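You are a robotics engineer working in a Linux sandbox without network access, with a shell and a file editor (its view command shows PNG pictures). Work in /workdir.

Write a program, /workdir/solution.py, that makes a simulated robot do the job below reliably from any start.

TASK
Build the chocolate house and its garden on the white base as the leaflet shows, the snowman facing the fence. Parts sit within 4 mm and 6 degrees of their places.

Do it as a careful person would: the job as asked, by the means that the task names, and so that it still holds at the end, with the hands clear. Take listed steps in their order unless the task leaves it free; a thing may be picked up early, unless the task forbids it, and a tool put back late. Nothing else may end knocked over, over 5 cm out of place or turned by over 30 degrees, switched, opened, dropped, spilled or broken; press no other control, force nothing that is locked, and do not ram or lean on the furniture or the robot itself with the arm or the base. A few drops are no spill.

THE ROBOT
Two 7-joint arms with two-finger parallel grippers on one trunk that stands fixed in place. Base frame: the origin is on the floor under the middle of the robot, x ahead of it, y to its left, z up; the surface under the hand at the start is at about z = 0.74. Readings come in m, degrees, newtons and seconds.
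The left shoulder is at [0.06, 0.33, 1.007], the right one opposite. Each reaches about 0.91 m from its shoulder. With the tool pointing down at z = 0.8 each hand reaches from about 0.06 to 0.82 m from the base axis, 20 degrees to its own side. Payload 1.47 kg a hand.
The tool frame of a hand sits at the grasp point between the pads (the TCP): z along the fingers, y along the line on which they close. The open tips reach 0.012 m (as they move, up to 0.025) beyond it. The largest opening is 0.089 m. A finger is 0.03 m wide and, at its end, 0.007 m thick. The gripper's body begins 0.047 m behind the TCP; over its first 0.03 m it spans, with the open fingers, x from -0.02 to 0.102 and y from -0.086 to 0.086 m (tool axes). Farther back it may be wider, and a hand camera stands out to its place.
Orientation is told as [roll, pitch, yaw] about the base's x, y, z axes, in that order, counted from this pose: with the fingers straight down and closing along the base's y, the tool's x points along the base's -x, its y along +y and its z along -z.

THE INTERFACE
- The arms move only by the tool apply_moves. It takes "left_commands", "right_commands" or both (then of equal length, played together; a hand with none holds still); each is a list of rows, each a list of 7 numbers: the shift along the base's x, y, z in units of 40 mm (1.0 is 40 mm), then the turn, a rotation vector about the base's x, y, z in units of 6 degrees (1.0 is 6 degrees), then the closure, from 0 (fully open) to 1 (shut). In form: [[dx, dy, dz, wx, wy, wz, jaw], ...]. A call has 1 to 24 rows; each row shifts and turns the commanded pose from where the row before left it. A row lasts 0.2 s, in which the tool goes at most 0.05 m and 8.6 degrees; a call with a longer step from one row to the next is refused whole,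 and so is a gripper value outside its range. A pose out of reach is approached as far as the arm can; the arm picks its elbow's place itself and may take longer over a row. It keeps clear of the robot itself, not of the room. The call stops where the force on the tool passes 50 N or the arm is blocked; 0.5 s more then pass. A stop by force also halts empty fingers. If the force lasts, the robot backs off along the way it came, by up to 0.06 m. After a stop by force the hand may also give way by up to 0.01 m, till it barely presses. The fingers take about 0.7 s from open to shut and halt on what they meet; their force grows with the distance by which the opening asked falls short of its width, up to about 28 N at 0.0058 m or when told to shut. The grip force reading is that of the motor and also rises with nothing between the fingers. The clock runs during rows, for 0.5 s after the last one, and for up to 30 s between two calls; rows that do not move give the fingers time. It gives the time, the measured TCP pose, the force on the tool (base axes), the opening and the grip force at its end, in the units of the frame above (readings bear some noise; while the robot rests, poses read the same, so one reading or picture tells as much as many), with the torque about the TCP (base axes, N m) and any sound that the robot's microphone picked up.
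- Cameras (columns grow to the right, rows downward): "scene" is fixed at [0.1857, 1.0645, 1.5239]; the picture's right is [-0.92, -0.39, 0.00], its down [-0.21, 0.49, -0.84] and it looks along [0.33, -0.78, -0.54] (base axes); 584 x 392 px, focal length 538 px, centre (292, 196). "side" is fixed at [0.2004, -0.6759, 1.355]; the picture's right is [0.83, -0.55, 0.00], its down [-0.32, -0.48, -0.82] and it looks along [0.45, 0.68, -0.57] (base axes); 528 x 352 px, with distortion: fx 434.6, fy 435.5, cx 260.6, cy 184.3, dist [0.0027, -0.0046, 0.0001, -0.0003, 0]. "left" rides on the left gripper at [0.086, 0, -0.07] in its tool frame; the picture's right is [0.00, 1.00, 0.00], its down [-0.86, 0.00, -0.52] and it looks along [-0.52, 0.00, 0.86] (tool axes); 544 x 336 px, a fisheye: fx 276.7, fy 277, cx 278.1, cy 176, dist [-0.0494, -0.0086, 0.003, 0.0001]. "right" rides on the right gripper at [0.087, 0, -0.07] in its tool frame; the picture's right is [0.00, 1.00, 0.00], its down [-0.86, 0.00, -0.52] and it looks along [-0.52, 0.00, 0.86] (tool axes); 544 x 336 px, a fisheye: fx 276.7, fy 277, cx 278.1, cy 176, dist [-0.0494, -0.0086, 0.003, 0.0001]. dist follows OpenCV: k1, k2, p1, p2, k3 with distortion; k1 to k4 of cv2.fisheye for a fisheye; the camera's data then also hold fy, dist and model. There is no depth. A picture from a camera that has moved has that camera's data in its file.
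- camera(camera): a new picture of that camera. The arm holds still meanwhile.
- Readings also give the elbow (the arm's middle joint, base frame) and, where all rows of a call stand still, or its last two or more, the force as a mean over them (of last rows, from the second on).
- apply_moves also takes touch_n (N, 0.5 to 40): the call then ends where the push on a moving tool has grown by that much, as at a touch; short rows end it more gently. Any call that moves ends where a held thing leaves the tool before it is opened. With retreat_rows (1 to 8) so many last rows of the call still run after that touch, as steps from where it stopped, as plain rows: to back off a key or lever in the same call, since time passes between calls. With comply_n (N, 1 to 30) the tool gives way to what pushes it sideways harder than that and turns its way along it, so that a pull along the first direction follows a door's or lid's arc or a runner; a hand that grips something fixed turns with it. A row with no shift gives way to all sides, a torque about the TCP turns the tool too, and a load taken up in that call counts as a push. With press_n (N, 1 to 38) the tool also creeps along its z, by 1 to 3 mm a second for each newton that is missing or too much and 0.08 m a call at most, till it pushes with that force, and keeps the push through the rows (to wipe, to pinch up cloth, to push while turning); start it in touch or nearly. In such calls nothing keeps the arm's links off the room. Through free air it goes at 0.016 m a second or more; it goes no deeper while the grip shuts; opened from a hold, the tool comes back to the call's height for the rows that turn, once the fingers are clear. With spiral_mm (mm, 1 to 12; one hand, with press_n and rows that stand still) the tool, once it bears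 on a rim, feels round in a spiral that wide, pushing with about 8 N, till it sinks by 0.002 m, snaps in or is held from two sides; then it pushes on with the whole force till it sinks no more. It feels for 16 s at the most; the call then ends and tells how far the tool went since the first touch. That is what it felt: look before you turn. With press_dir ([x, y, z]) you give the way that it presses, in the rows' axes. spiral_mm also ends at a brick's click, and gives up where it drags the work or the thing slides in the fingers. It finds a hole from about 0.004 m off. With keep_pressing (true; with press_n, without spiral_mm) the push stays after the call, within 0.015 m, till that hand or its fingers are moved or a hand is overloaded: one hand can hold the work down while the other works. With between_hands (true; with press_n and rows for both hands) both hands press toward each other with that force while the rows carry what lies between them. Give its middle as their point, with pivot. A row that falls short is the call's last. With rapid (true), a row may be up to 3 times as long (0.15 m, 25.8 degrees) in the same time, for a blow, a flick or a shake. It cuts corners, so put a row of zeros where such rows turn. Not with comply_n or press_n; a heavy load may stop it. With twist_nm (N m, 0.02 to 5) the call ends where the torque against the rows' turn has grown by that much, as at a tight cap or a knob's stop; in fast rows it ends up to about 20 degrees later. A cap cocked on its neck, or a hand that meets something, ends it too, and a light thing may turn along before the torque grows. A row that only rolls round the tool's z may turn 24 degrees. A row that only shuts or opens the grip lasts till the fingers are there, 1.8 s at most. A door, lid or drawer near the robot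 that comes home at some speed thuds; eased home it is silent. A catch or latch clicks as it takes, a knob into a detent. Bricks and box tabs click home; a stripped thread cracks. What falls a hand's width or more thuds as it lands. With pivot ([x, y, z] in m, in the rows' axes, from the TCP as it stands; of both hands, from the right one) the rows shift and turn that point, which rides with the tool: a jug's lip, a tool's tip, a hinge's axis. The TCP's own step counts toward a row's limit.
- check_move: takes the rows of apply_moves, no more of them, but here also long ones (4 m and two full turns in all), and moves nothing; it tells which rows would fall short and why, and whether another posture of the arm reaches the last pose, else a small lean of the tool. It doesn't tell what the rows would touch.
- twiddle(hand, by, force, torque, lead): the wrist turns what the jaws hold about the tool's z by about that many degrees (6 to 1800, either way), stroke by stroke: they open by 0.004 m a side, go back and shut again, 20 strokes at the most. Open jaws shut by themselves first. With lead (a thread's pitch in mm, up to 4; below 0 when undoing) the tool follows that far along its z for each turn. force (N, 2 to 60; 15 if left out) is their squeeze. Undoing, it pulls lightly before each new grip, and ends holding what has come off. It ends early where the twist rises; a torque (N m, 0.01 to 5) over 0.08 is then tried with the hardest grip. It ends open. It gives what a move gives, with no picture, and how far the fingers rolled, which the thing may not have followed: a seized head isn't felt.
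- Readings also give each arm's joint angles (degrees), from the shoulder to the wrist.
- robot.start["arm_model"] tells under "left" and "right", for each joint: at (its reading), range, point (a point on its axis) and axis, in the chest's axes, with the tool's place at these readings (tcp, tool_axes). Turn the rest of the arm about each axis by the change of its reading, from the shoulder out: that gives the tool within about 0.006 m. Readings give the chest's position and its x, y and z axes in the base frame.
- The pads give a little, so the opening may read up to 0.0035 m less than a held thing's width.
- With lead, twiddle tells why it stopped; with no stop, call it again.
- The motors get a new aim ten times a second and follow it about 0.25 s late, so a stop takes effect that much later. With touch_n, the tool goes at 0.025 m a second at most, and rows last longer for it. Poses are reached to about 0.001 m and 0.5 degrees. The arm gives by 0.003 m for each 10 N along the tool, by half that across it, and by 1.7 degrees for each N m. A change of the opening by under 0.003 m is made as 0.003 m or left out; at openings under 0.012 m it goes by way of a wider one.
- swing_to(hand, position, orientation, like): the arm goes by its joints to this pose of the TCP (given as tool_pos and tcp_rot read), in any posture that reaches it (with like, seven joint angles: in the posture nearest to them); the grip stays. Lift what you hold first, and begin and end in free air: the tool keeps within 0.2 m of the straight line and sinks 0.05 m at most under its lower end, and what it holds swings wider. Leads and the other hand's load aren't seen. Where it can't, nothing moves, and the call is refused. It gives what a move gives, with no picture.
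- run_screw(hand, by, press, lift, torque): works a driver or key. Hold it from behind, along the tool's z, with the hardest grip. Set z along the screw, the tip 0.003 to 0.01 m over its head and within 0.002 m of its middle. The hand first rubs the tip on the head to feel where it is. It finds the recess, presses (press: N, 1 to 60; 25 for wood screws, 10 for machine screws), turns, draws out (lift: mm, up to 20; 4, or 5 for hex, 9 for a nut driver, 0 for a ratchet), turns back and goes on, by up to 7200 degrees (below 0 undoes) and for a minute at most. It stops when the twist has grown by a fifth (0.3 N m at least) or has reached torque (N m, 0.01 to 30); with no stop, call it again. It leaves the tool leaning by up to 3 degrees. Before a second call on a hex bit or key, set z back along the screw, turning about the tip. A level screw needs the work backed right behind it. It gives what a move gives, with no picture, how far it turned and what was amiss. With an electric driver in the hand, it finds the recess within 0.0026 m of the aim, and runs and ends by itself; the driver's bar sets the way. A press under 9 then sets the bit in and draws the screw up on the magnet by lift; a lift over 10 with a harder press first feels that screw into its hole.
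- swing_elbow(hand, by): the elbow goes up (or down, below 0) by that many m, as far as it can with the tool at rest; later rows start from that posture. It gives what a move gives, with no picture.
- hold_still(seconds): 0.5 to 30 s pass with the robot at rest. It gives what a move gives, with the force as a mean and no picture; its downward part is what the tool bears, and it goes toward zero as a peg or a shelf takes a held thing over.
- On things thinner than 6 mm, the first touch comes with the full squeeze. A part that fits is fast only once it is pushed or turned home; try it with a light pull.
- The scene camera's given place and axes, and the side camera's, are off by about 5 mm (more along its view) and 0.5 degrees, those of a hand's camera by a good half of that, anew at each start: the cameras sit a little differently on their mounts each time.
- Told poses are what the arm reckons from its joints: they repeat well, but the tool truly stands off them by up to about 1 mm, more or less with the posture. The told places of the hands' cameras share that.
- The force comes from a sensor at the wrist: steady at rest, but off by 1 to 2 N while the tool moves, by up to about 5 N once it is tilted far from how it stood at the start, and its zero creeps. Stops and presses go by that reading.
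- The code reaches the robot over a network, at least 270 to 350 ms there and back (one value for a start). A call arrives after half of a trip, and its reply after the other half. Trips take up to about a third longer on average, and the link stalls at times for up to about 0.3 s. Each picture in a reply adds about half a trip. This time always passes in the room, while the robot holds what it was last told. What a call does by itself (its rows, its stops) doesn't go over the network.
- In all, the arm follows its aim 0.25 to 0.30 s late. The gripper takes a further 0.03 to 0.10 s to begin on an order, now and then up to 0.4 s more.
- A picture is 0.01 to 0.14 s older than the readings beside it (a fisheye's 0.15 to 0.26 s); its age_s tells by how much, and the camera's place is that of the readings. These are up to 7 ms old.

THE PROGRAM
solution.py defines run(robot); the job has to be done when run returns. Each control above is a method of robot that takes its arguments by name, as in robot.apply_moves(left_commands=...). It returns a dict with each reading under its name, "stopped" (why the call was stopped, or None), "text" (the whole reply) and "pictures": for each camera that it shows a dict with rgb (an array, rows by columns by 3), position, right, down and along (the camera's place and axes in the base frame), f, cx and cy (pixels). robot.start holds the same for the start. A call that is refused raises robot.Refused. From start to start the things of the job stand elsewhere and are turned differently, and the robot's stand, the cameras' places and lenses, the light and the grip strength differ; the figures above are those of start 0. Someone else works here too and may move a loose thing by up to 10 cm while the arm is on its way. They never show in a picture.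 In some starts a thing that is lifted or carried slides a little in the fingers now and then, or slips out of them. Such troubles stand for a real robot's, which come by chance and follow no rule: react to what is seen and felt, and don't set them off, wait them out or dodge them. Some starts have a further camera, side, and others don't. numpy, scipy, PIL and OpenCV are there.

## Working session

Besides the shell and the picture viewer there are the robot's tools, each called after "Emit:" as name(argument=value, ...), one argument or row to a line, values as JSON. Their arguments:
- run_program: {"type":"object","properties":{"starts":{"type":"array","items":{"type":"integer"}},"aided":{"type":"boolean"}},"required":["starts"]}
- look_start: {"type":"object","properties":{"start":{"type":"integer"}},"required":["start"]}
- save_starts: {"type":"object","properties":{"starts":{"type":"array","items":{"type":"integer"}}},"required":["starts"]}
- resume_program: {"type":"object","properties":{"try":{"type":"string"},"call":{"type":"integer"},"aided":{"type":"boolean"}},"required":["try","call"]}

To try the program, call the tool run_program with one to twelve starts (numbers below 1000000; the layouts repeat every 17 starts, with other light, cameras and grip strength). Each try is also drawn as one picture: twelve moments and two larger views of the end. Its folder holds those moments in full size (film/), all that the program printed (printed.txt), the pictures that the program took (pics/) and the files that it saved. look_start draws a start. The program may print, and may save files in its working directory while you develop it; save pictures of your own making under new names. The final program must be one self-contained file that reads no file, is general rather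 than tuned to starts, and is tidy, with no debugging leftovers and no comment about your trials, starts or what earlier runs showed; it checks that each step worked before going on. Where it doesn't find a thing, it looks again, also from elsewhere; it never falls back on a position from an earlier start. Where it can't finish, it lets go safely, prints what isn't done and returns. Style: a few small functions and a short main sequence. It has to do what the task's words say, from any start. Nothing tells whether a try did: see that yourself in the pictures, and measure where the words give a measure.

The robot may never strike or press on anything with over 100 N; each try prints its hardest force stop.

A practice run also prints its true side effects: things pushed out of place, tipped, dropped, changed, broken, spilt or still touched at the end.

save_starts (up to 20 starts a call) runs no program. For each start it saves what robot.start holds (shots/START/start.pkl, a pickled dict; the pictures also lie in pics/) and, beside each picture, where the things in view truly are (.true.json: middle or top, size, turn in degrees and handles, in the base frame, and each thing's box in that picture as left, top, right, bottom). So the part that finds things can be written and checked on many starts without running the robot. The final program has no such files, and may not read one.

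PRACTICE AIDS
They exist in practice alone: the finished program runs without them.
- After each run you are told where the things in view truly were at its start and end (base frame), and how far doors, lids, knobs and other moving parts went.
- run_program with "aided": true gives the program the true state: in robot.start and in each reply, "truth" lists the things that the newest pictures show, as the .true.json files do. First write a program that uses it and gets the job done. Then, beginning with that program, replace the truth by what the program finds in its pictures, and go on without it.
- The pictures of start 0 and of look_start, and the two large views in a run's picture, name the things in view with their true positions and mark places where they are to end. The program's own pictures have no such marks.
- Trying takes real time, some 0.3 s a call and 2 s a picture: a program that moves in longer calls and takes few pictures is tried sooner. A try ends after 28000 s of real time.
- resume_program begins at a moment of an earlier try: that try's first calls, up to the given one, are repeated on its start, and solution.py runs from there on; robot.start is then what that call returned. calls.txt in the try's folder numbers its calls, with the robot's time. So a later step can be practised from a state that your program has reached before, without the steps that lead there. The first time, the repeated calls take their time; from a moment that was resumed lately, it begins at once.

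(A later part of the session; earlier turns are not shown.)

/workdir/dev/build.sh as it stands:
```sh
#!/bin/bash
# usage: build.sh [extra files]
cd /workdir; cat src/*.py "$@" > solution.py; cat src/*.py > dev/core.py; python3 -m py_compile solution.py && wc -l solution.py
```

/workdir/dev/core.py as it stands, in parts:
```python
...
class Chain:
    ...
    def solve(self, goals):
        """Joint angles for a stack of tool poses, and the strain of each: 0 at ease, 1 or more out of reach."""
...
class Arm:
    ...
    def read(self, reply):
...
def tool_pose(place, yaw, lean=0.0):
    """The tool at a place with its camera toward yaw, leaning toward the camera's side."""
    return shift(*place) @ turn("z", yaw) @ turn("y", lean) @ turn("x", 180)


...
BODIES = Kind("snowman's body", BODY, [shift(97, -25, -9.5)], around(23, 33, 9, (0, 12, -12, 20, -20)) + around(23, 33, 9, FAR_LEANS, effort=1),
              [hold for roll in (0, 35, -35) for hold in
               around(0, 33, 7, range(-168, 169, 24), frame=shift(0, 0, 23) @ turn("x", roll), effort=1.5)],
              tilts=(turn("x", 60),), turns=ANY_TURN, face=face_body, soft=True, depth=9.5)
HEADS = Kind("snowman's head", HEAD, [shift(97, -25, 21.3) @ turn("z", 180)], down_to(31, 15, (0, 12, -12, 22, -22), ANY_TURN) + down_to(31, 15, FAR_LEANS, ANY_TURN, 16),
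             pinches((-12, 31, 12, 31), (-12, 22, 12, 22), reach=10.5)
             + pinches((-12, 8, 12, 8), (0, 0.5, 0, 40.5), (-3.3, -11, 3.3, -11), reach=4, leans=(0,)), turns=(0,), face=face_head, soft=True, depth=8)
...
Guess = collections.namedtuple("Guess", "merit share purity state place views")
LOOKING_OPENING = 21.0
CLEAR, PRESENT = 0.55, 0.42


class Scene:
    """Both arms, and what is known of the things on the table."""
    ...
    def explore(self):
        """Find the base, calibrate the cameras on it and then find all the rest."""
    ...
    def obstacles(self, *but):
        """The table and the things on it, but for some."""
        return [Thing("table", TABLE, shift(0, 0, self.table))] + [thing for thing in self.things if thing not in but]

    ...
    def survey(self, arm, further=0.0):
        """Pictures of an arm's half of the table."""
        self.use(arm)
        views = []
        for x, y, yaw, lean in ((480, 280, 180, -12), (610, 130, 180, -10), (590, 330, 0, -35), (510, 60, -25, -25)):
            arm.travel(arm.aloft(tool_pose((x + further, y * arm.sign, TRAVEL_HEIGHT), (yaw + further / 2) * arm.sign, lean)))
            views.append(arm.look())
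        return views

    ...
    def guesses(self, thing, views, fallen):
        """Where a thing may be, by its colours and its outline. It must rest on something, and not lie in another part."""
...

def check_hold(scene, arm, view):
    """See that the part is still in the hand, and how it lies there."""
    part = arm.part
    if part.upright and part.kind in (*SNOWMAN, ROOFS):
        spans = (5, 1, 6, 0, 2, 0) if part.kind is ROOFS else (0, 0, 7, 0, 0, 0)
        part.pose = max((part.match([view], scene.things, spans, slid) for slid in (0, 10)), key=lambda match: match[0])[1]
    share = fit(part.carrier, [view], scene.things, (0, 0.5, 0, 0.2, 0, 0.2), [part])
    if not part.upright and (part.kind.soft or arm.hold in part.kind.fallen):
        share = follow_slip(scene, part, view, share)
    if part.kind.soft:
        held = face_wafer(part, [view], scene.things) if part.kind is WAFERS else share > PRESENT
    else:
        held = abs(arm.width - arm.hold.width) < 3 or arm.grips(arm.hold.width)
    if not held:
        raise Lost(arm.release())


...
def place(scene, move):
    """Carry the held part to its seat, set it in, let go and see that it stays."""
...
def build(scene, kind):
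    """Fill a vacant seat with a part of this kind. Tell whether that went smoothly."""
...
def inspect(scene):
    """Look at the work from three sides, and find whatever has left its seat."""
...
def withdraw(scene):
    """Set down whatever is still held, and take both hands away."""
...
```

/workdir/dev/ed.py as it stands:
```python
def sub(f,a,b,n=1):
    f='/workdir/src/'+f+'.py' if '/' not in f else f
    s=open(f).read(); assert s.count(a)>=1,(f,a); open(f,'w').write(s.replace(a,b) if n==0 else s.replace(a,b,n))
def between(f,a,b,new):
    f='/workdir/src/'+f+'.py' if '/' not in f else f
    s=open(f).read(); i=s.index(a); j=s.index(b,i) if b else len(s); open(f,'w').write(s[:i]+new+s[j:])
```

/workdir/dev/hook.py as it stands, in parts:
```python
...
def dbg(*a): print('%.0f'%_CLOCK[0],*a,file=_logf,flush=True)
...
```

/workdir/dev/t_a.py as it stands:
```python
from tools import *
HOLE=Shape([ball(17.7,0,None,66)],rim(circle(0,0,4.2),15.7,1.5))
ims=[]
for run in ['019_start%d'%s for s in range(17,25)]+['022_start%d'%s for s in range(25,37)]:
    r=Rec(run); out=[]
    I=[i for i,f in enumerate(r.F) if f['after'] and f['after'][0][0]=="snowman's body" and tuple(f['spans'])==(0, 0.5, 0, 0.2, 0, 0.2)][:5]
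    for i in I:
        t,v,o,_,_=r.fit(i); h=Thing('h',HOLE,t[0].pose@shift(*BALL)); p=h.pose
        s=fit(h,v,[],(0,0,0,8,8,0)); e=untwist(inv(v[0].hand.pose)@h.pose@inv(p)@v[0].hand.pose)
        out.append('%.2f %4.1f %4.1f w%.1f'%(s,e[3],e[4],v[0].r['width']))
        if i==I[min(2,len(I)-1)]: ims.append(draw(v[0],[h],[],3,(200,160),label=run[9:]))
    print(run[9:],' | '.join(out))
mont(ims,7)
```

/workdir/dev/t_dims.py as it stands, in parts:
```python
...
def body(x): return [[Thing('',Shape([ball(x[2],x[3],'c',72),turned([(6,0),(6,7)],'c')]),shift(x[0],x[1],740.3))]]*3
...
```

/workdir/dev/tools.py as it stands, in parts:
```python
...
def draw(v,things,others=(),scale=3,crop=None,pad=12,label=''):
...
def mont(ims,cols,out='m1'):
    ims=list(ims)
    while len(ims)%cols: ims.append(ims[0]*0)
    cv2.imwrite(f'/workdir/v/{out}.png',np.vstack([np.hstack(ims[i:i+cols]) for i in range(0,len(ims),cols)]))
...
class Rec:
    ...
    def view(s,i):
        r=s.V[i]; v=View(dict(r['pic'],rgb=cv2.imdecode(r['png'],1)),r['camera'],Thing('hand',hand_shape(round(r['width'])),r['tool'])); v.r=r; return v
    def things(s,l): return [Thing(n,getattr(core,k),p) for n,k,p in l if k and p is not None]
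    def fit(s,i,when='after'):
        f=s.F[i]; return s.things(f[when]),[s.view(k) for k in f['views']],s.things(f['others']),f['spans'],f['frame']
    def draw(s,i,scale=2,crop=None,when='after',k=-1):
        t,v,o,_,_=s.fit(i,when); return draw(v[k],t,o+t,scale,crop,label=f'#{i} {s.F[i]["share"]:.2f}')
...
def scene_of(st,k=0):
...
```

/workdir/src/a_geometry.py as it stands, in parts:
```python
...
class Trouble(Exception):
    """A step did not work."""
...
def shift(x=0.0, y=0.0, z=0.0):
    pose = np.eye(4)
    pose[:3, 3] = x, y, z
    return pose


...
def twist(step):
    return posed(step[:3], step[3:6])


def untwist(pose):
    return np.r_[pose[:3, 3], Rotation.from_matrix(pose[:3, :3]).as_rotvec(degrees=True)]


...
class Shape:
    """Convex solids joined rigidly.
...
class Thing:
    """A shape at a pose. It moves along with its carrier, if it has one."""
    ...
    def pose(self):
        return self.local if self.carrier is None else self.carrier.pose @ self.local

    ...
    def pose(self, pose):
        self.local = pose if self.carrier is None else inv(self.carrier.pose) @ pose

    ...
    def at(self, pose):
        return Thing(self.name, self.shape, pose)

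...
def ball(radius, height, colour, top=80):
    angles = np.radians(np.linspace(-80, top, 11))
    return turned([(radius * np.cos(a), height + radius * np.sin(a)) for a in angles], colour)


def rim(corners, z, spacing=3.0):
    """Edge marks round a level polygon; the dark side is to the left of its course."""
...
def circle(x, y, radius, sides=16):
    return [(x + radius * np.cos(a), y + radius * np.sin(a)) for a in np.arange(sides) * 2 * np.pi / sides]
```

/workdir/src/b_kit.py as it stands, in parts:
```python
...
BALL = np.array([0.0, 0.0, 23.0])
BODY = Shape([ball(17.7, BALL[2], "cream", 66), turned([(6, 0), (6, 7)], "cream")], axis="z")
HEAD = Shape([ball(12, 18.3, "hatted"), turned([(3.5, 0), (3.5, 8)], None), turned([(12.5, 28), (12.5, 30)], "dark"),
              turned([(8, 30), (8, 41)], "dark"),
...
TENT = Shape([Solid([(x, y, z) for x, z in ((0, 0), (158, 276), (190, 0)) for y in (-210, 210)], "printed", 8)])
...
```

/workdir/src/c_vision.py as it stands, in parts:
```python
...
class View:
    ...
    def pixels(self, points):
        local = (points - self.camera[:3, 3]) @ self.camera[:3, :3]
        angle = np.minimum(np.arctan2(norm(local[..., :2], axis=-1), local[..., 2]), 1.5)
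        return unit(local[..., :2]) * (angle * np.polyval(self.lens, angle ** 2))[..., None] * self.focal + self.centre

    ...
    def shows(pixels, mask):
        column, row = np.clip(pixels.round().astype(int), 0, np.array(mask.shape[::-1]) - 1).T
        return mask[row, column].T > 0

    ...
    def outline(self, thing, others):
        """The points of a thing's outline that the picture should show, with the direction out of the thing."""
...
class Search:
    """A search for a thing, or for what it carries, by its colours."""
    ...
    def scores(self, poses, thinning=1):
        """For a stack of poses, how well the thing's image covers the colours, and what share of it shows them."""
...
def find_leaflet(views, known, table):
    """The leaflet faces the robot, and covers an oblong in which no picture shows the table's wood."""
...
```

View /workdir/v/m1.png

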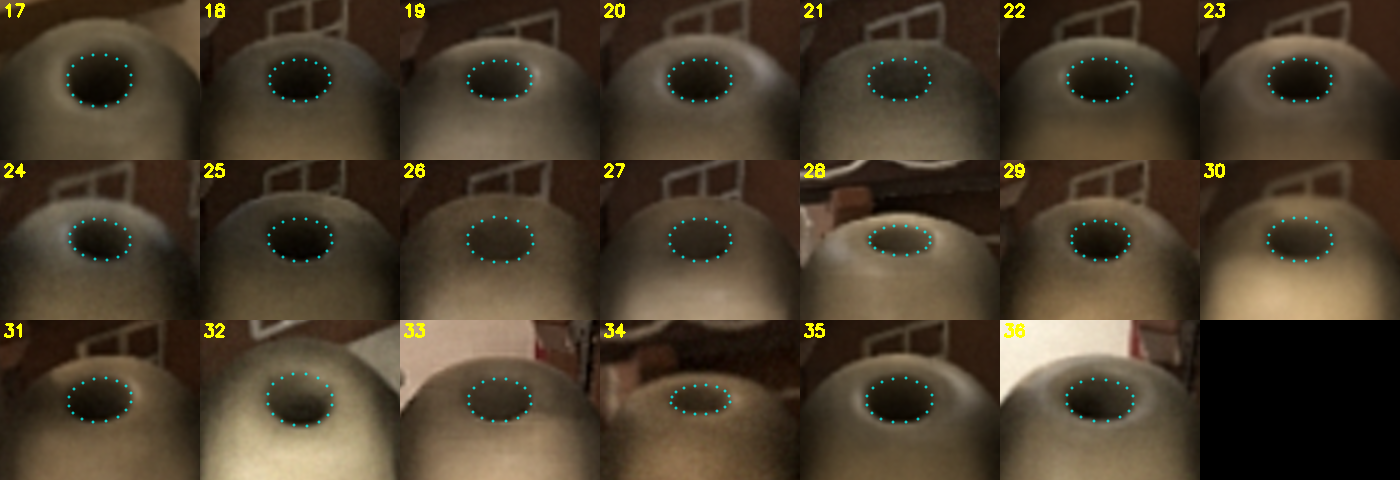

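```bash
cd /workdir; cat > dev/e1.py <<'E'
from ed import *
sub('b_kit','HEAD = Shape(','''HOLLOW = Shape([ball(17.7, 0, None, 66)], rim(circle(0, 0, 4.2), 15.0, 1.5))
HEAD = Shape(''')
sub('h_job','def check_hold(','''def follow_roll(body, view):
    """Roll a held body's model, where its hole clearly shows that it has rolled between the pads."""
    centre = body.pose @ shift(*BALL)
    hollow = Thing("hollow", HOLLOW, centre)
    if fit(hollow, [view], [], (0, 0, 0, 8, 8, 0)) > PRESENT:
        roll = untwist(inv(centre) @ hollow.pose)
        body.pose = centre @ twist(roll * (abs(roll) > (1, 1, 1, 1.5, 5, 1))) @ shift(*-BALL)


def check_hold(''')
sub('h_job','''    if not part.upright and (part.kind.soft or''','''    if part.upright and part.kind is BODIES:
        follow_roll(part, view)
    if not part.upright and (part.kind.soft or''')
E
dev/py dev/e1.py; dev/build.sh; sed -i 's/^HOLE=.*/HOLE=HOLLOW/; s/^mont.*//' dev/t_a.py; dev/py dev/t_a.py | sed 's/ w3[0-9.]*//g' > /tmp/a &
cat > dev/t_b.py <<'E'
from tools import *
R=Rec('022_start30'); F=[f for f in R.F if 'find' in f]
f=F[6]; sc=scene_of(f['state']); th=sc.things[f['find']]; vs=[R.view(i) for i in f['views']]
sc.things.append(find_leaflet(vs,sc.obstacles(*sc.things[1:]),sc.table))
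for idx in (f['views'],range(20,28),range(43,51),range(62,70)):
    vs=[R.view(i) for i in idx]
    G=sorted(sc.guesses(th,vs,False),key=lambda g:-g.merit)
    print([(R.V[i]['side'][0],)+tuple(R.V[i]['tool'][:2,3].round().astype(int).tolist()) for i in idx][-8:])
    print(' | '.join('m%.3f s%.2f p%.2f %s'%(g.merit,g.share,g.purity,g.place.round()) for g in G[:4]))
    t=th.at(shift(891,-179,sc.table)); S=Search(th,[th],vs,sc.obstacles(th),sc.table); print('true',S.scores(t.pose[None]),[len(v.outline(t,sc.things)[0]) for v in vs])
E
dev/py dev/t_b.py; wait; cat /tmp/a
```

```text
1782 solution.py
[('r', 544, 57), ('r', 543, 57), ('r', 544, 57), ('r', 490, 14), ('r', 481, -280), ('r', 610, -129), ('r', 591, -331), ('r', 511, -60)]
m0.038 s0.46 p0.56 [ 596. -598.  760.] | m0.037 s0.40 p0.56 [ 591. -523.  760.] | m0.036 s0.37 p0.57 [ 590. -522.  760.] | m0.032 s0.39 p0.59 [ 581. -596.  760.]
true (array([-0.07], dtype=float32), array([0.33], dtype=float32)) [89, 0, 0, 0, 0, 97, 92, 52, 0, 0, 0, 90, 0, 79, 0, 55, 81, 35]
[('r', 588, -521), ('r', 590, -521), ('r', 591, -522), ('l', 480, 280), ('l', 610, 131), ('l', 590, 331), ('l', 510, 60), ('r', 480, -281)]
m0.169 s0.40 p0.65 [ 592. -523.  760.] | m0.105 s0.31 p0.65 [ 591. -524.  760.] | m0.057 s0.45 p0.55 [ 600. -599.  760.]
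true (array([-0.15], dtype=float32), array([0.21], dtype=float32)) [78, 0, 0, 97, 92, 52, 0, 0]
[('r', 520, -282), ('r', 574, -157), ('r', 630, -331), ('r', 549, -58), ('l', 520, 280), ('l', 574, 156), ('l', 630, 331), ('l', 549, 58)]
m0.027 s0.65 p0.35 [ 893. -179.  760.] | m0.024 s0.40 p0.54 [ 592. -524.  760.] | m0.018 s0.45 p0.54 [ 591. -522.  760.] | m0.003 s0.31 p0.51 [ 593. -530.  760.]
true (array([0.06], dtype=float32), array([0.36], dtype=float32)) [8, 0, 80, 0, 94, 89, 2, 0]
[('r', 549, -58), ('l', 430, 280), ('l', 560, 130), ('l', 541, 331), ('l', 460, 60), ('r', 430, -281), ('r', 560, -131), ('r', 540, -331)]
m0.072 s0.51 p0.56 [ 592. -525.  760.] | m0.064 s0.48 p0.56 [ 592. -524.  760.]
true (array([0.], dtype=float32), array([0.], dtype=float32)) [0, 0, 0, 0, 0, 0, 0, 0]
17 0.62  0.0 -0.7 | 0.56  0.0  0.5 | 0.56  0.3 -2.8 | 0.62 -0.2  1.3
18 0.56  1.7 -1.2 | 0.56  1.7  0.9 | 0.50  1.6 -0.7 | 0.56  0.2  0.6
19 0.69  1.0  0.3 | 0.62  0.9  2.2 | 0.62  0.4 -0.9 | 0.62  0.4  1.4
20 0.75 -0.0  0.1 | 0.56  0.7  2.0 | 0.56  0.3 -0.7 | 0.56 -0.1  1.7
21 0.56  0.1 -0.5 | 0.62  0.2  0.7 | 1.00  0.3 -3.7 | 0.88 -0.1  0.8
22 0.50  0.7 -0.5 | 0.62  0.3  0.9 | 0.62 -0.2 -3.1 | 0.62 -0.5  1.4
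23 0.56 -0.7 -0.1 | 0.62 -0.1  1.6 | 0.69 -0.3 -2.3 | 0.62 -0.4  1.4
24 0.62  0.0  1.4 | 0.62 -4.0  3.7 | 0.94 -3.6 -2.0 | 0.62 -1.5  3.0
25 0.62 -0.1 -0.8 | 0.69  0.1  0.6 | 0.56 -0.0 -0.7 | 0.62  0.5  0.9
26 0.56  0.4  0.6 | 0.75 -0.0  0.3 | 1.00 -0.1 -4.3 | 0.62 -0.3  0.2
27 0.62 -0.1 -0.5 | 0.62 -0.0  0.5 | 1.00 -0.1 -3.8 | 0.75 -0.1 -0.1
28 0.81 -0.1  1.8 | 0.62 -0.6 -1.0 | 0.56 -0.5 -1.3 | 0.62 -0.2  0.7
29 0.81  0.1 -0.1 | 0.56  0.0  1.9 | 0.56 -0.8 -1.6 | 0.56 -0.2  1.4
30 0.56  0.5  0.2 | 0.62 -0.6  2.0 | 1.00 -0.5 -3.3 | 0.94 -0.3  1.4
31 0.75  0.3 -0.2 | 0.62  4.6  1.4 | 0.81  4.4 -3.2 | 0.62 10.0 -5.4 | 0.56  9.0 -5.9
32 0.81  0.3  0.2 | 0.94 -0.8 -2.8 | 0.94 -1.8 -1.4 | 0.69 -2.6  3.0
33 0.62  0.7 -0.4 | 0.62  0.3 -0.9 | 0.75 -0.2 -2.4 | 0.50 -0.3 -0.3
34 0.69  0.5  0.6 | 0.88  2.0 -0.0 | 0.88  1.3  0.2 | 0.81 -0.0  1.1
35 0.69  0.2 -0.3 | 0.56  0.0  1.0 | 0.56  0.3 -3.4 | 0.56  0.1  0.4
36 0.69  0.5 -0.8 | 0.62  0.3  0.5 | 0.62  0.4  0.0 | 0.62 -0.8  0.6
```

```bash
cd /workdir; cat > dev/t_c.py <<'E'
from tools import *
R=Rec('022_start30'); F=[f for f in R.F if 'find' in f]; sc=scene_of(F[6]['state']); arm=sc.arms[1]
v=R.view(16); mount=inv(v.hand.pose)@v.camera; clear=cv2.erode(v.clear,np.ones((17,17),np.uint8),borderValue=0)
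cells=np.moveaxis(np.mgrid[940:279:-20,60:-561:-20,760:761],0,-1)[:,:,0].astype(float); sh=cells.shape[:2]; C=cells.reshape(-1,3)
def w(x,y,yaw,lean):
    v.camera=tool_pose((x,-y,1000),-yaw,lean)@mount
    return v.shows(v.pixels(C),clear)*(300/norm(C-v.camera[:3,3],axis=1))**2
def ok(x,y,yaw,lean): return arm.chain.solve([tool_pose((x,-y,1000),-yaw,lean)])[1][0]
def show(S):
    W=np.array([w(*s) for s in S]); return np.hstack([np.pad(np.uint8((k*255).clip(0,255)).reshape(sh),1,constant_values=128) for k in [*W,np.sort(W,0)[-2],W.sum(0)/2]])
old=[(480, 280, 180, -12), (610, 130, 180, -10), (590, 330, 0, -35), (510, 60, -25, -25)]
print([ok(*s) for s in old])
cand=np.array(list(itertools.product(range(400,761,40),range(0,401,50),range(-150,181,30),(-50,-35,-25,-12,0,12,25))))
st=arm.chain.solve([tool_pose((x,-y,1000),-yaw,lean) for x,y,yaw,lean in cand])[1]; cand=cand[st<.5]; print(len(cand))
Wc=np.array([w(*c) for c in cand]); W0=np.array([w(*s) for s in old])
def merit(W): return np.log(0.15+W.clip(0,.6).sum(-2)).mean(-1)
print('old',merit(W0))
m=np.array([merit(np.r_[W0,k[None]]) for k in Wc]); o=np.argsort(-m)[:8]; print(np.c_[cand[o],m[o]])
new=old+[tuple(cand[o[0]])]
cv2.imwrite('/workdir/v/m1.png',cv2.resize(show(new),None,fx=6,fy=6,interpolation=0))
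E
dev/py dev/t_c.py
```

```text
[np.float64(1.2109141747062737), np.float64(0.5773486167226395), np.float64(0.8930362851630798), np.float64(0.24385188214275785)]
4484
old 0.06330901176039554
[[520.   100.    90.   -50.     0.36]
 [560.   150.    90.   -35.     0.36]
 [600.   400.   -90.   -50.     0.36]
 [600.   150.    90.   -35.     0.36]
 [600.   300.   -90.   -35.     0.36]
 [600.   200.    90.   -35.     0.36]
 [560.   200.    90.   -35.     0.36]
 [640.   400.   -90.   -50.     0.36]]
```

View /workdir/v/m1.png

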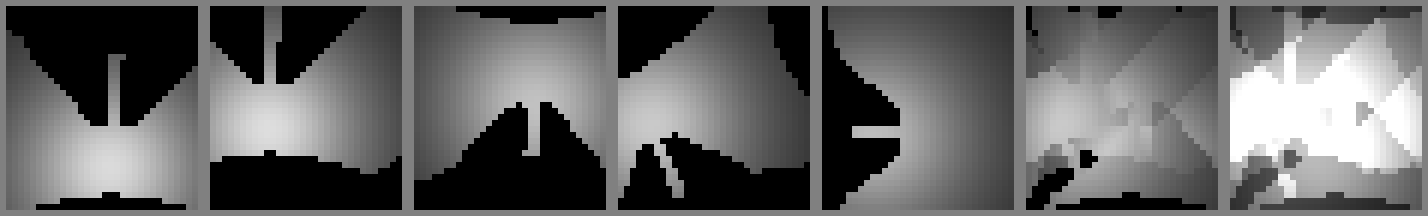

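```bash
cd /workdir; python3 - <<'E'
s=open('/workdir/dev/t_c.py').read()
s=s.replace("def merit(W): return np.log(0.15+W.clip(0,.6).sum(-2)).mean(-1)","wt=(1+3*(C[:,0]>760))*(C[:,1]>-480)*~((C[:,0]>790)&(C[:,1]>-100)); wt=wt/wt.sum()\ndef merit(W): return np.log(0.05+W.clip(0,.8).sum(-2))@wt")
s=s.replace("cand[st<.5]","cand[st<.75]").replace("range(-150,181,30)","range(-165,181,15)").replace("range(400,761,40)","range(560,801,40)").replace("(-50,-35,-25,-12,0,12,25)","(-50,-35,-25,-12,0,12)")
s=s.replace("print(np.c_[cand[o],m[o]])","print(np.c_[cand[o],m[o],[ok(*c) for c in cand[o]]])")
open('/workdir/dev/t_c.py','w').write(s)
E
dev/py dev/t_c.py
```

```text
[np.float64(1.2109141747062737), np.float64(0.5773486167226395), np.float64(0.8930362851630798), np.float64(0.24385188214275785)]
4314
old -0.12204311215561953
[[720.   300.   -75.   -25.     0.37   0.4 ]
 [720.   200.   -75.   -12.     0.37   0.64]
 [680.   200.   -75.   -12.     0.36   0.17]
 [680.   350.   -75.   -35.     0.36   0.  ]
 [680.   300.   -75.   -25.     0.36   0.  ]
 [720.   350.   -75.   -35.     0.36   0.4 ]
 [680.   250.   -75.   -25.     0.36   0.  ]
 [680.   350.    90.     0.     0.36   0.32]]
```

View /workdir/v/m1.png

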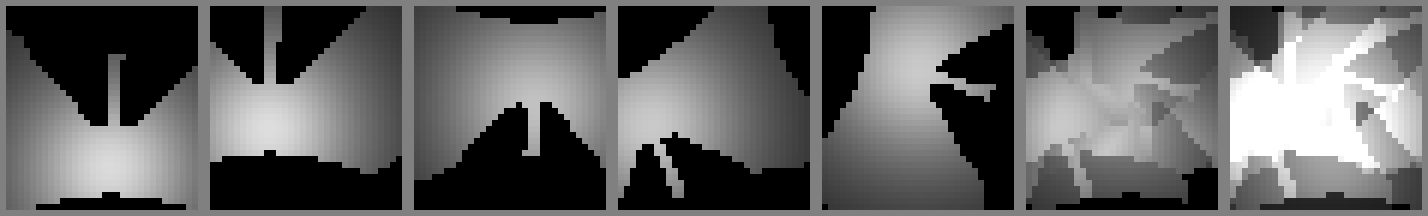

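```bash
cd /workdir; cat > dev/e1.py <<'E'
from ed import *
sub('f_scene','''        for x, y, yaw, lean in ((480, 280, 180, -12), (610, 130, 180, -10), (590, 330, 0, -35), (510, 60, -25, -25)):
''','''        for x, y, yaw, lean in LOOKOUTS:
''')
sub('f_scene','LOOKING_OPENING = 21.0\n','''LOOKING_OPENING = 21.0
LOOKOUTS = (480, 280, 180, -12), (610, 130, 180, -10), (590, 330, 0, -35), (700, 280, -75, -22), (510, 60, -25, -25)
''')
E
dev/py dev/e1.py; cat > dev/x_head.py <<'E'


def experiment(R):
    sc=Scene(R); sc.explore(); dbg('leaflet',untwist(next(t for t in sc.things if t.shape is TENT).pose))
    try:
        for k in (BODIES,HEADS): build(sc,k)
        inspect(sc)
    except Trouble as e: print('FAIL',e)
    withdraw(sc)
_p=plan
def plan(*a):
    if _CLOCK[0]>900: raise Trouble('out of time')
    return _p(*a)
E
dev/build.sh dev/hook.py dev/x_head.py
```

```text
1898 solution.py
```

Emit:
run_program(
  starts=[30,13,29],
)

```text
start 30: the program ran to its end; ended at 368 s after 159 calls; force stops 0; side effects: none; picture: runs/024_start30/film.png
truly, at the start (base frame, m): snow base middle [0.592, 0.094, 0.748], turned -90.0 degrees; gable wall middle [0.634, 0.355, 0.796], turned -79.0 degrees; gable wall middle [0.592, 0.347, 0.796], turned -79.0 degrees; side wall middle [0.551, 0.339, 0.776], turned -79.0 degrees; side wall middle [0.51, 0.33, 0.776], turned -79.0 degrees; door slab middle [0.469, 0.322, 0.774], turned -79.0 degrees; fir tree middle [0.706, -0.126, 0.79], turned -88.0 degrees; fir tree middle [0.709, -0.22, 0.79], turned -88.0 degrees; fence panel middle [0.662, -0.127, 0.766], turned -88.0 degrees; fence panel middle [0.665, -0.221, 0.766], turned -88.0 degrees; roof slab middle [0.768, 0.013, 0.755], turned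 -174.0 degrees; candy stick middle [0.609, -0.103, 0.776], turned -88.0 degrees; roof slab middle [0.767, 0.27, 0.755], turned 169.0 degrees; candy stick middle [0.611, -0.149, 0.776], turned -88.0 degrees; wafer roll middle [0.553, -0.177, 0.762], turned 2.0 degrees; snowman body middle [0.432, -0.001, 0.759], turned 173.0 degrees
truly, at the end (base frame, m): snow base middle [0.592, 0.094, 0.748], turned -90.0 degrees; gable wall middle [0.634, 0.355, 0.796], turned -79.0 degrees; gable wall middle [0.592, 0.347, 0.796], turned -79.0 degrees; side wall middle [0.551, 0.339, 0.776], turned -79.0 degrees; side wall middle [0.51, 0.33, 0.776], turned -79.0 degrees; door slab middle [0.469, 0.322, 0.774], turned -79.0 degrees; fir tree middle [0.706, -0.126, 0.79], turned -88.0 degrees; fir tree middle [0.709, -0.22, 0.79], turned -88.0 degrees; fence panel middle [0.662, -0.127, 0.766], turned -88.0 degrees; fence panel middle [0.665, -0.221, 0.766], turned -88.0 degrees; roof slab middle [0.768, 0.013, 0.755], turned -174.0 degrees; candy stick middle [0.609, -0.103, 0.776], turned -88.0 degrees; roof slab middle [0.767, 0.27, 0.755], turned 169.0 degrees; candy stick middle [0.611, -0.149, 0.776], turned -88.0 degrees; wafer roll middle [0.553, -0.177, 0.762], turned 2.0 degrees; snowman body middle [0.567, -0.003, 0.766], turned 54.0 degrees
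bodyL1 headR1 o
calls 159 pics 41 sim 368 real 625 cpu 87

start 13: the program ran to its end; ended at 446 s after 189 calls; force stops 0; side effects: none; picture: runs/024_start13/film.png
truly, at the start (base frame, m): snow base middle [0.592, 0.094, 0.748], turned -90.0 degrees; gable wall middle [0.634, 0.355, 0.796], turned -79.0 degrees; gable wall middle [0.592, 0.347, 0.796], turned -79.0 degrees; side wall middle [0.551, 0.339, 0.776], turned -79.0 degrees; side wall middle [0.51, 0.33, 0.776], turned -79.0 degrees; door slab middle [0.469, 0.322, 0.774], turned -79.0 degrees; fir tree middle [0.706, -0.126, 0.79], turned -88.0 degrees; fir tree middle [0.709, -0.22, 0.79], turned -88.0 degrees; fence panel middle [0.662, -0.127, 0.766], turned -88.0 degrees; fence panel middle [0.665, -0.221, 0.766], turned -88.0 degrees; roof slab middle [0.768, 0.013, 0.755], turned -174.0 degrees; candy stick middle [0.609, -0.103, 0.776], turned -88.0 degrees; roof slab middle [0.767, 0.27, 0.755], turned 169.0 degrees; candy stick middle [0.611, -0.149, 0.776], turned -88.0 degrees; wafer roll middle [0.553, -0.177, 0.762], turned 2.0 degrees; snowman body middle [0.432, -0.001, 0.759], turned 173.0 degrees
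truly, at the end (base frame, m): snow base middle [0.592, 0.094, 0.748], turned -90.0 degrees; gable wall middle [0.634, 0.355, 0.796], turned -79.0 degrees; gable wall middle [0.592, 0.347, 0.796], turned -79.0 degrees; side wall middle [0.551, 0.339, 0.776], turned -79.0 degrees; side wall middle [0.51, 0.33, 0.776], turned -79.0 degrees; door slab middle [0.469, 0.322, 0.774], turned -79.0 degrees; fir tree middle [0.706, -0.126, 0.79], turned -88.0 degrees; fir tree middle [0.709, -0.22, 0.79], turned -88.0 degrees; fence panel middle [0.662, -0.127, 0.766], turned -88.0 degrees; fence panel middle [0.665, -0.221, 0.766], turned -88.0 degrees; roof slab middle [0.768, 0.013, 0.755], turned -174.0 degrees; candy stick middle [0.609, -0.103, 0.776], turned -88.0 degrees; roof slab middle [0.767, 0.27, 0.755], turned 169.0 degrees; candy stick middle [0.611, -0.149, 0.776], turned -88.0 degrees; wafer roll middle [0.553, -0.177, 0.762], turned 2.0 degrees; snowman body middle [0.567, -0.003, 0.766], turned -84.0 degrees
<243 check_hold: snowman's body lost> o bodyR1 headR1 o
calls 189 pics 48 sim 446 real 751 cpu 100

start 29: the program ran to its end; ended at 380 s after 158 calls; force stops 0; side effects: none; picture: runs/024_start29/film.png
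truly, at the start (base frame, m): snow base middle [0.441, 0.039, 0.748], turned -13.0 degrees; gable wall middle [0.714, 0.252, 0.796], turned -109.0 degrees; gable wall middle [0.674, 0.265, 0.796], turned -109.0 degrees; side wall middle [0.635, 0.278, 0.776], turned -109.0 degrees; side wall middle [0.595, 0.292, 0.776], turned -109.0 degrees; door slab middle [0.555, 0.305, 0.774], turned -109.0 degrees; fir tree middle [0.524, -0.176, 0.79], turned -82.0 degrees; fir tree middle [0.538, -0.269, 0.79], turned -82.0 degrees; fence panel middle [0.481, -0.182, 0.766], turned -82.0 degrees; fence panel middle [0.494, -0.275, 0.766], turned -82.0 degrees; roof slab middle [0.684, -0.155, 0.755], turned 168.0 degrees; candy stick middle [0.426, -0.165, 0.776], turned -82.0 degrees; roof slab middle [0.661, 0.088, 0.755], turned -179.0 degrees; candy stick middle [0.432, -0.21, 0.776], turned -82.0 degrees; wafer roll middle [0.378, -0.244, 0.762], turned 8.0 degrees; snowman body middle [0.599, -0.345, 0.759], turned 74.0 degrees
truly, at the end (base frame, m): snow base middle [0.441, 0.039, 0.748], turned -13.0 degrees; gable wall middle [0.714, 0.252, 0.796], turned -109.0 degrees; gable wall middle [0.674, 0.265, 0.796], turned -109.0 degrees; side wall middle [0.635, 0.278, 0.776], turned -109.0 degrees; side wall middle [0.595, 0.292, 0.776], turned -109.0 degrees; door slab middle [0.555, 0.305, 0.774], turned -109.0 degrees; fir tree middle [0.524, -0.176, 0.79], turned -82.0 degrees; fir tree middle [0.538, -0.269, 0.79], turned -82.0 degrees; fence panel middle [0.481, -0.182, 0.766], turned -82.0 degrees; fence panel middle [0.494, -0.275, 0.766], turned -82.0 degrees; roof slab middle [0.684, -0.155, 0.755], turned 168.0 degrees; candy stick middle [0.426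, -0.165, 0.776], turned -82.0 degrees; roof slab middle [0.661, 0.088, 0.755], turned -179.0 degrees; candy stick middle [0.432, -0.21, 0.776], turned -82.0 degrees; wafer roll middle [0.378, -0.244, 0.762], turned 8.0 degrees; snowman body middle [0.53, -0.006, 0.766], turned -103.0 degrees
bodyR1 headR1 o
calls 158 pics 41 sim 380 real 638 cpu 85
```

```bash
cd /workdir; dev/lg 024_start30 100 400 | grep -A30 "find snowman's head" | head -40; dev/lg 024_start13 205 275 f | head -40; cat > dev/t_a.py <<'E'
from tools import *
ims=[]
for run in ('024_start30','024_start13'):
    r=Rec(run)
    I=[i for i,f in enumerate(r.F) if f['after'] and f['after'][0][0]=="snowman's head" and len(f['views'])==1]
    seen=[]
    for i in I:
        if r.F[i]['views'] not in seen: seen.append(r.F[i]['views'])
    for vw in (seen[0],seen[1],seen[2],seen[-2],seen[-1]):
        i=[i for i in I if r.F[i]['views']==vw][-1]; ims.append(r.draw(i,1.5,(320,320)))
mont(ims,5)
E
dev/py dev/t_a.py
```

```text
167 find snowman's head views [2, 3, 4, 5, 6, 7, 8, 9, 10, 11, 12, 13, 14, 15, 16, 17, 18, 19, 20, 21]
167 found snowman's head [892.38 -178.64 739.62 0. 0. 159.33] upright 12.4s truth None
167 leaflet [830.63 102.67 739.62 0. 0. -0.75]
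167 BUILD snowman's body after call 81
167 plan snowman's body left cost 0.30 hold 0 final 1.2s
220 approach True truth None
227 grips True 33.8 mm 1.6 N
232 truth-held None w 33.8 sq 2.3
232 plan snowman's body left cost 0.25 hold 0 final held 0.6s
241 truth-held None w 33.8 sq 2.0
247 truth-held None w 33.8 sq 1.8
250 aimed [0.26 -0.38 32.39 0.08 0.1 0.01]
255 call 106 apply_moves {'touch_n': 4} row 24 (left hand): TOUCH
255 truth-held None w 33.8 sq 2.2
255 lowered True [0.2 0.49 0.98 0.06 0.07 0.] [-0.4 -0.1 -0.7]
255 set [0.2 0.49 0.98 0.06 0.07 0.]
260 placed [-0.12 0.35 0. 0. 0. -0.] truth None
260 DONE snowman's body
260 BUILD snowman's head after call 110
260 plan snowman's head right cost 2.57 hold 148 final 0.4s
288 approach True truth None
294 grips True 16.0 mm 0.8 N
298 truth-held None w 16.0 sq 1.3
298 plan snowman's head right cost 0.64 hold 148 final held 0.4s
307 truth-held None w 16.0 sq 0.8
312 truth-held None w 16.0 sq 1.0
315 aimed [0.07 -0.15 32.15 -0.11 0.17 0.11]
321 truth-held None w 16.0 sq 1.0
321 lowered True [-0.27 -0.08 1.98 -0.1 0.25 0.09] [-0.1 0.7 1.8]
321 set [-0.27 -0.08 1.98 -0.1 0.25 0.09]
325 placed [-0. 0.22 -0. 0. 0. -0.] truth None
215 fit#59 snowman's body 1 v [22] share 1.00 [1.12 -0.1 0. 0. 0. 0.]
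215 fit#60 snowman's body 1 v [22] share 1.00 [-0.03 -0.02 0.12 0. 0. 0.]
228 fit#61 snowman's body 1 v [23] share 0.82 [-0.57 0.46 0. 0. 0. 0.]
228 fit#62 snowman's body 1 v [23] share 0.82 [0.08 -0.15 0.29 0. 0. 0.]
228 fit#63 snowman's body 1 v [23, 22] share 0.94 [0.29 -0.35 0. 0. 0. 0.]
228 fit#64 snowman's body 1 v [23, 22] share 0.94 [-0.06 -0.06 0.47 0. 0. 0.]
228 approach True truth None
234 grips True 33.9 mm 1.6 N
239 call 97 apply_moves {} heard: thud
239 fit#65 snowman's body 1 v [25] share 0.12 [-0. 0. -3.16 0. 0. -0.]
239 fit#66 snowman's body 1 v [25] share 0.10 [-0. 0. 2.6 0. 0. -0.]
239 fit#67 pads 1 v [25] share 0.12 [-0. -0.03 0. 0. 0. 0.]
239 fit#68 hollow 1 v [25] share 0.06 [0. 0. -0. 2.66 1.78 0.]
243 TROUBLE in check_hold the snowman's body is not where it was
243 look round [430.79 -0.96 871.24]
272 find snowman's body views [26, 27, 28]
272 fit#70 snowman's body 1 v [28, 26, 27] share 0.99 [-1.84 -0.35 0. 0. 0. 0.]
272 fit#71 snowman's body 1 v [28, 26, 27] share 0.99 [-0. -0. 0. 0. 0. 0.]
272 fit#72 snowman's body 1 v [26, 28, 27] share 0.89 [0.02 -0.81 -0.8 -2.76 -0.61 -0.03]
272 fit#73 snowman's body 1 v [26, 28, 27] share 0.80 [0.24 0.01 0.06 0.18 -0.6 -0.]
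272 fit#74 snowman's body 1 v [26, 28, 27] share 0.82 [0.31 -1.09 -5.96 -2.06 -1.34 0.03]
272 fit#75 snowman's body 1 v [26, 28, 27] share 0.82 [0.01 -0.13 -0.02 -0.25 -0.04 0.]
272 fit#76 snowman's body 1 v [26, 28, 27] share 0.84 [-2.53 -6.86 -4.89 4.48 0.55 -0.03]
272 fit#77 snowman's body 1 v [26, 28, 27] share 0.77 [0.08 0. -0.02 0. -0.07 -0.]
272 fit#78 snowman's body 1 v [28, 27, 26] share 0.83 [-1.89 7.1 -1.84 -3.92 -0.97 -0.07]
272 fit#79 snowman's body 1 v [28, 27, 26] share 0.83 [-0.01 0.01 0.02 -0.03 0.03 0.]
272 fit#80 snowman's body 1 v [26, 28, 27] share 0.89 [-1.03 -2.04 -1.49 -0.43 -0.23 0.]
272 fit#81 snowman's body 1 v [26, 28, 27] share 0.80 [0.22 -0.25 0.12 -0.27 -0.59 0.]
272 fit#82 snowman's body 1 v [26, 28, 27] share 0.83 [-1.32 1.04 -5.35 -2.08 0.44 -0.03]
272 fit#83 snowman's body 1 v [26, 28, 27] share 0.82 [-0.06 -0.11 -0.05 -0.2 0.16 -0.]
272 fit#84 snowman's body 1 v [27, 26, 28] share 0.91 [-0.93 -3.64 -3.62 -0.56 1.34 0.]
272 fit#85 snowman's body 1 v [27, 26, 28] share 0.81 [-0.26 -0.02 -0.04 0.07 0.64 -0.]
272 fit#86 snowman's body 1 v [27, 26, 28] share 0.86 [-1.67 1.12 -2.96 -5.72 3.15 0.08]
272 fit#87 snowman's body 1 v [27, 26, 28] share 0.86 [-0.04 -0.15 0. -0.37 0.11 -0.]
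272 found snowman's body [432.7 -2.58 740.61 0. 0. 120.37] upright 8.0s truth None
272 plan snowman's body right cost 0.30 hold 0 final 1.0s
```

View /workdir/v/m1.png

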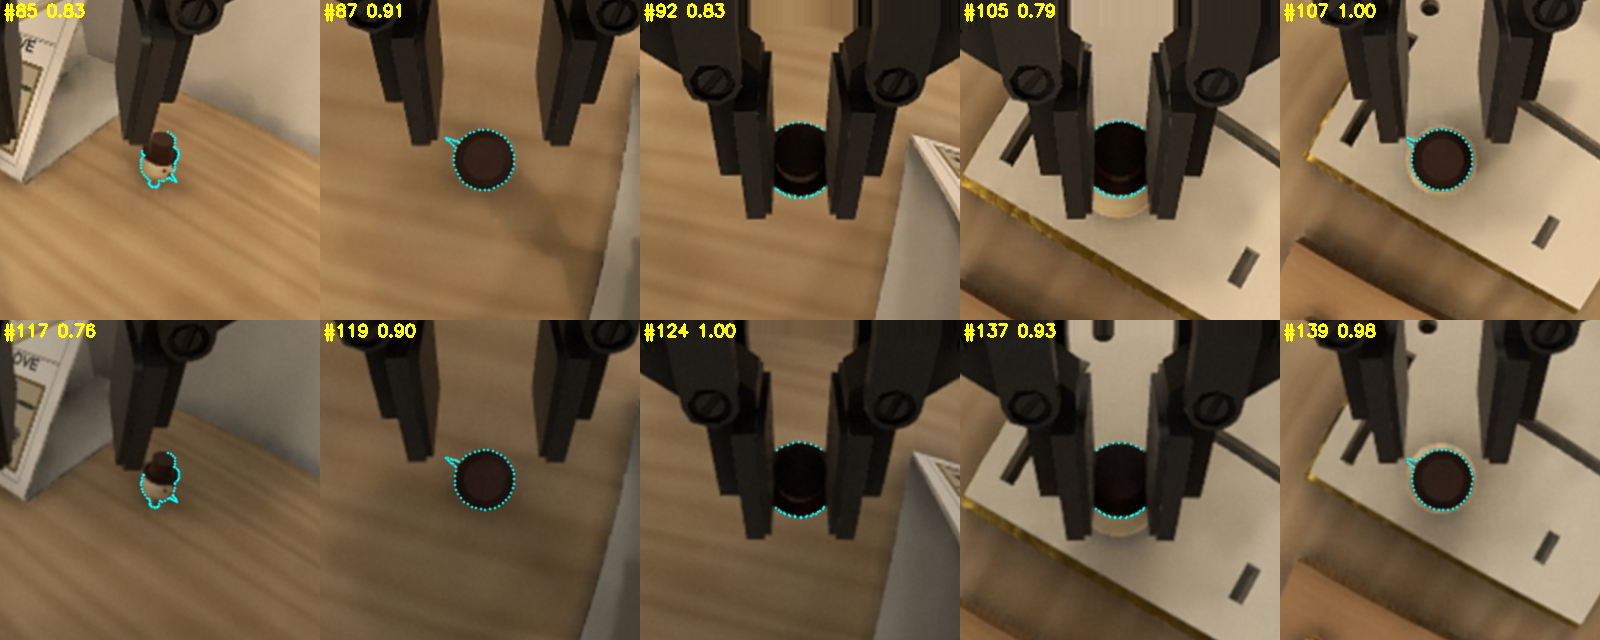

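```bash
cd /workdir; echo 26; dev/lg 022_start26 905 1062 f | grep -v "v \[[0-9]*, [0-9]*, [0-9]*\]" | head -40; echo 28;  dev/lg 022_start28 490 555 f | grep -v "v \[[0-9]*, [0-9]*, [0-9]*\]" | tail -32; echo 31; dev/lg 022_start31 500 550 f | grep -v "v \[[0-9]*, [0-9]*, [0-9]*\]" | tail -20
```

```text
26
909 fit#283 snowman's head 1 v [102] share 0.65 [-0.04 0.04 -0. 0. 0. -0.]
909 fit#284 snowman's head 1 v [102] share 0.63 [0.02 -0.02 -0.09 0. 0. 0.]
909 approach False truth None
909 plan snowman's head right cost 0.70 hold 34 final 0.2s
918 fit#285 snowman's head 1 v [103] share 0.81 [-0.01 0.03 -0. 0. 0. 0.]
918 fit#286 snowman's head 1 v [103] share 0.81 [-0.02 -0.02 -0.12 0. 0. 0.]
928 fit#287 snowman's head 1 v [104] share 0.11 [2.76 -0.23 -0. 0. 0. 0.]
928 fit#288 snowman's head 1 v [104] share 0.07 [-0.03 -0.08 0. 0. 0. 0.]
928 TROUBLE in approach the snowman's head is not where it was
928 look round [784.12 -256.03 759.62]
959 find snowman's head views [105, 106, 107]
959 look round [742.69 -167.53 751.82]
998 found snowman's head [751.52 -186.16 751.82 25.88 -112.96 -112.96] FALLEN 17.0s truth None
998 plan snowman's head right cost 6.24 hold 132 rest table 6.3s
1027 fit#386 snowman's head 1 v [111] share 0.89 [0.28 -0. -0.1 0. -0.5 0.]
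1027 fit#387 snowman's head 1 v [111] share 0.90 [-0.07 -0.25 0.07 0. -0.05 0.]
1042 fit#388 snowman's head 1 v [112, 111] share 0.74 [0.08 0. 0.17 -0. -0.18 -0.]
1042 fit#389 snowman's head 1 v [112, 111] share 0.81 [-0.11 -0.52 -0.06 -0. 0.02 -0.]
1042 approach True truth None
1049 grips True 24.5 mm 0.2 N
1053 fit#390 pads 1 v [114] share 0.08 [0. -0.01 0. 0. 0. 0.]
1053 fit#391 pads 1 v [114] share 0.10 [-1.2 -0.35 -3.93 0.02 -0. -0.]
1053 fit#392 pads 1 v [114] share 0.21 [-0.11 0.11 -1.56 -0.2 -3.06 -0.16]
1058 TROUBLE in check_hold the snowman's head is not where it was
1058 look round [742.91 -167.33 865.67]
28
491 fit#141 rack 2 v [55] share 0.96 [-0.7 -0.49 0. 0. 0. 0.23]
491 fit#142 rack 2 v [55] share 0.98 [-0.06 -0.13 0.28 0. 0. -0.01]
491 fit#143 door 1 v [55] share 0.91 [0.15 0.03 0. 0. 0. 0.23]
502 fit#144 rack 2 v [56] share 0.93 [0.12 0.3 0. 0. 0. 0.02]
502 fit#145 rack 2 v [56] share 0.93 [0. -0.03 -0.07 0. 0. -0.]
502 fit#146 door 1 v [56] share 0.88 [0.02 0.19 0. 0. 0. -0.]
502 fit#147 rack 2 v [56, 55] share 0.94 [-0.04 -0.15 0. 0. 0. -0.]
502 fit#148 rack 2 v [56, 55] share 0.94 [0.02 0.01 -0.2 0. 0. -0.]
502 fit#149 door 1 v [56, 55] share 0.90 [0.04 -0.25 0. 0. 0. 0.22]
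502 approach True truth None
509 grips True 27.6 mm 21.6 N
514 fit#150 pads 1 v [58] share 0.59 [0. 0.16 -0. -0.03 0. -0.]
514 truth-held None w 27.6 sq 22.0
514 plan door left cost 0.93 hold 0 final held 0.2s
520 call 238 swing_to {'hand': 'left', 'position': [0.5398764361882719, 0.004932280568160653, 1.0], 'orientation': [-0.027642413123423564, -9.97601805
523 TROUBLE in place the door is not where it was
523 look round [554.98 86.19 979.93]
549 find door views [59, 60, 61]
549 found door [553.73 95.15 756.24 -0. 0. 140.43] upright 4.5s truth None
549 plan door left cost 2.08 hold 1 final 0.3s
31
505 grips True 23.6 mm 27.6 N
510 fit#153 roof 1 v [58] share 0.99 [0.06 0.01 -0.91 0. 1.09 0.]
510 fit#154 roof 1 v [58] share 0.99 [0.07 0.01 8.98 0. 0.98 0.]
510 fit#155 pads 1 v [58] share 0.69 [0. 0.72 -0. -0.08 0. -0.11]
510 truth-held None w 23.6 sq 27.2
510 plan roof left cost 0.42 hold 4 final held 0.1s
515 call 239 swing_to {'hand': 'left', 'position': [0.6000341382043212, 0.10652595513609549, 1.0], 'orientation': [-0.05812587489623107, -11.456762238
518 TROUBLE in place the roof is not where it was
518 look round [717.08 176.75 969.29]
544 find roof views [59, 60, 61]
544 found roof [712.34 179.77 740.29 0. 0. -0.95] upright 8.1s truth None
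544 plan roof left cost 0.53 hold 2 final 0.1s
```

```bash
cd /workdir; cat > dev/t_a.py <<'E'
from tools import *
r=Rec('022_start26')
mont([r.draw(i,1,None) for i in (284,286,288,387,389,392)],3)
E
dev/py dev/t_a.py; dev/lg 022_start26 900 930 | head; grep -n "" runs/022_start26/calls.txt | sed -n '428,442p' | cut -c1-220
```

```text
909 approach False truth None
909 plan snowman's head right cost 0.70 hold 34 final 0.2s
928 TROUBLE in approach the snowman's head is not where it was
928 look round [784.12 -256.03 759.62]
428:428 939.1 s camera
429:429 941.7 s apply_moves
430:430 945.8 s swing_to
431:431 947.9 s apply_moves
432:432 949.4 s apply_moves
433:433 949.8 s camera
434:434 952.5 s apply_moves
435:435 955.0 s swing_to
436:436 957.4 s apply_moves
437:437 958.9 s apply_moves
438:438 959.3 s camera
439:439 969.4 s apply_moves
440:440 974.6 s swing_to
441:441 976.8 s apply_moves
442:442 978.4 s apply_moves
```

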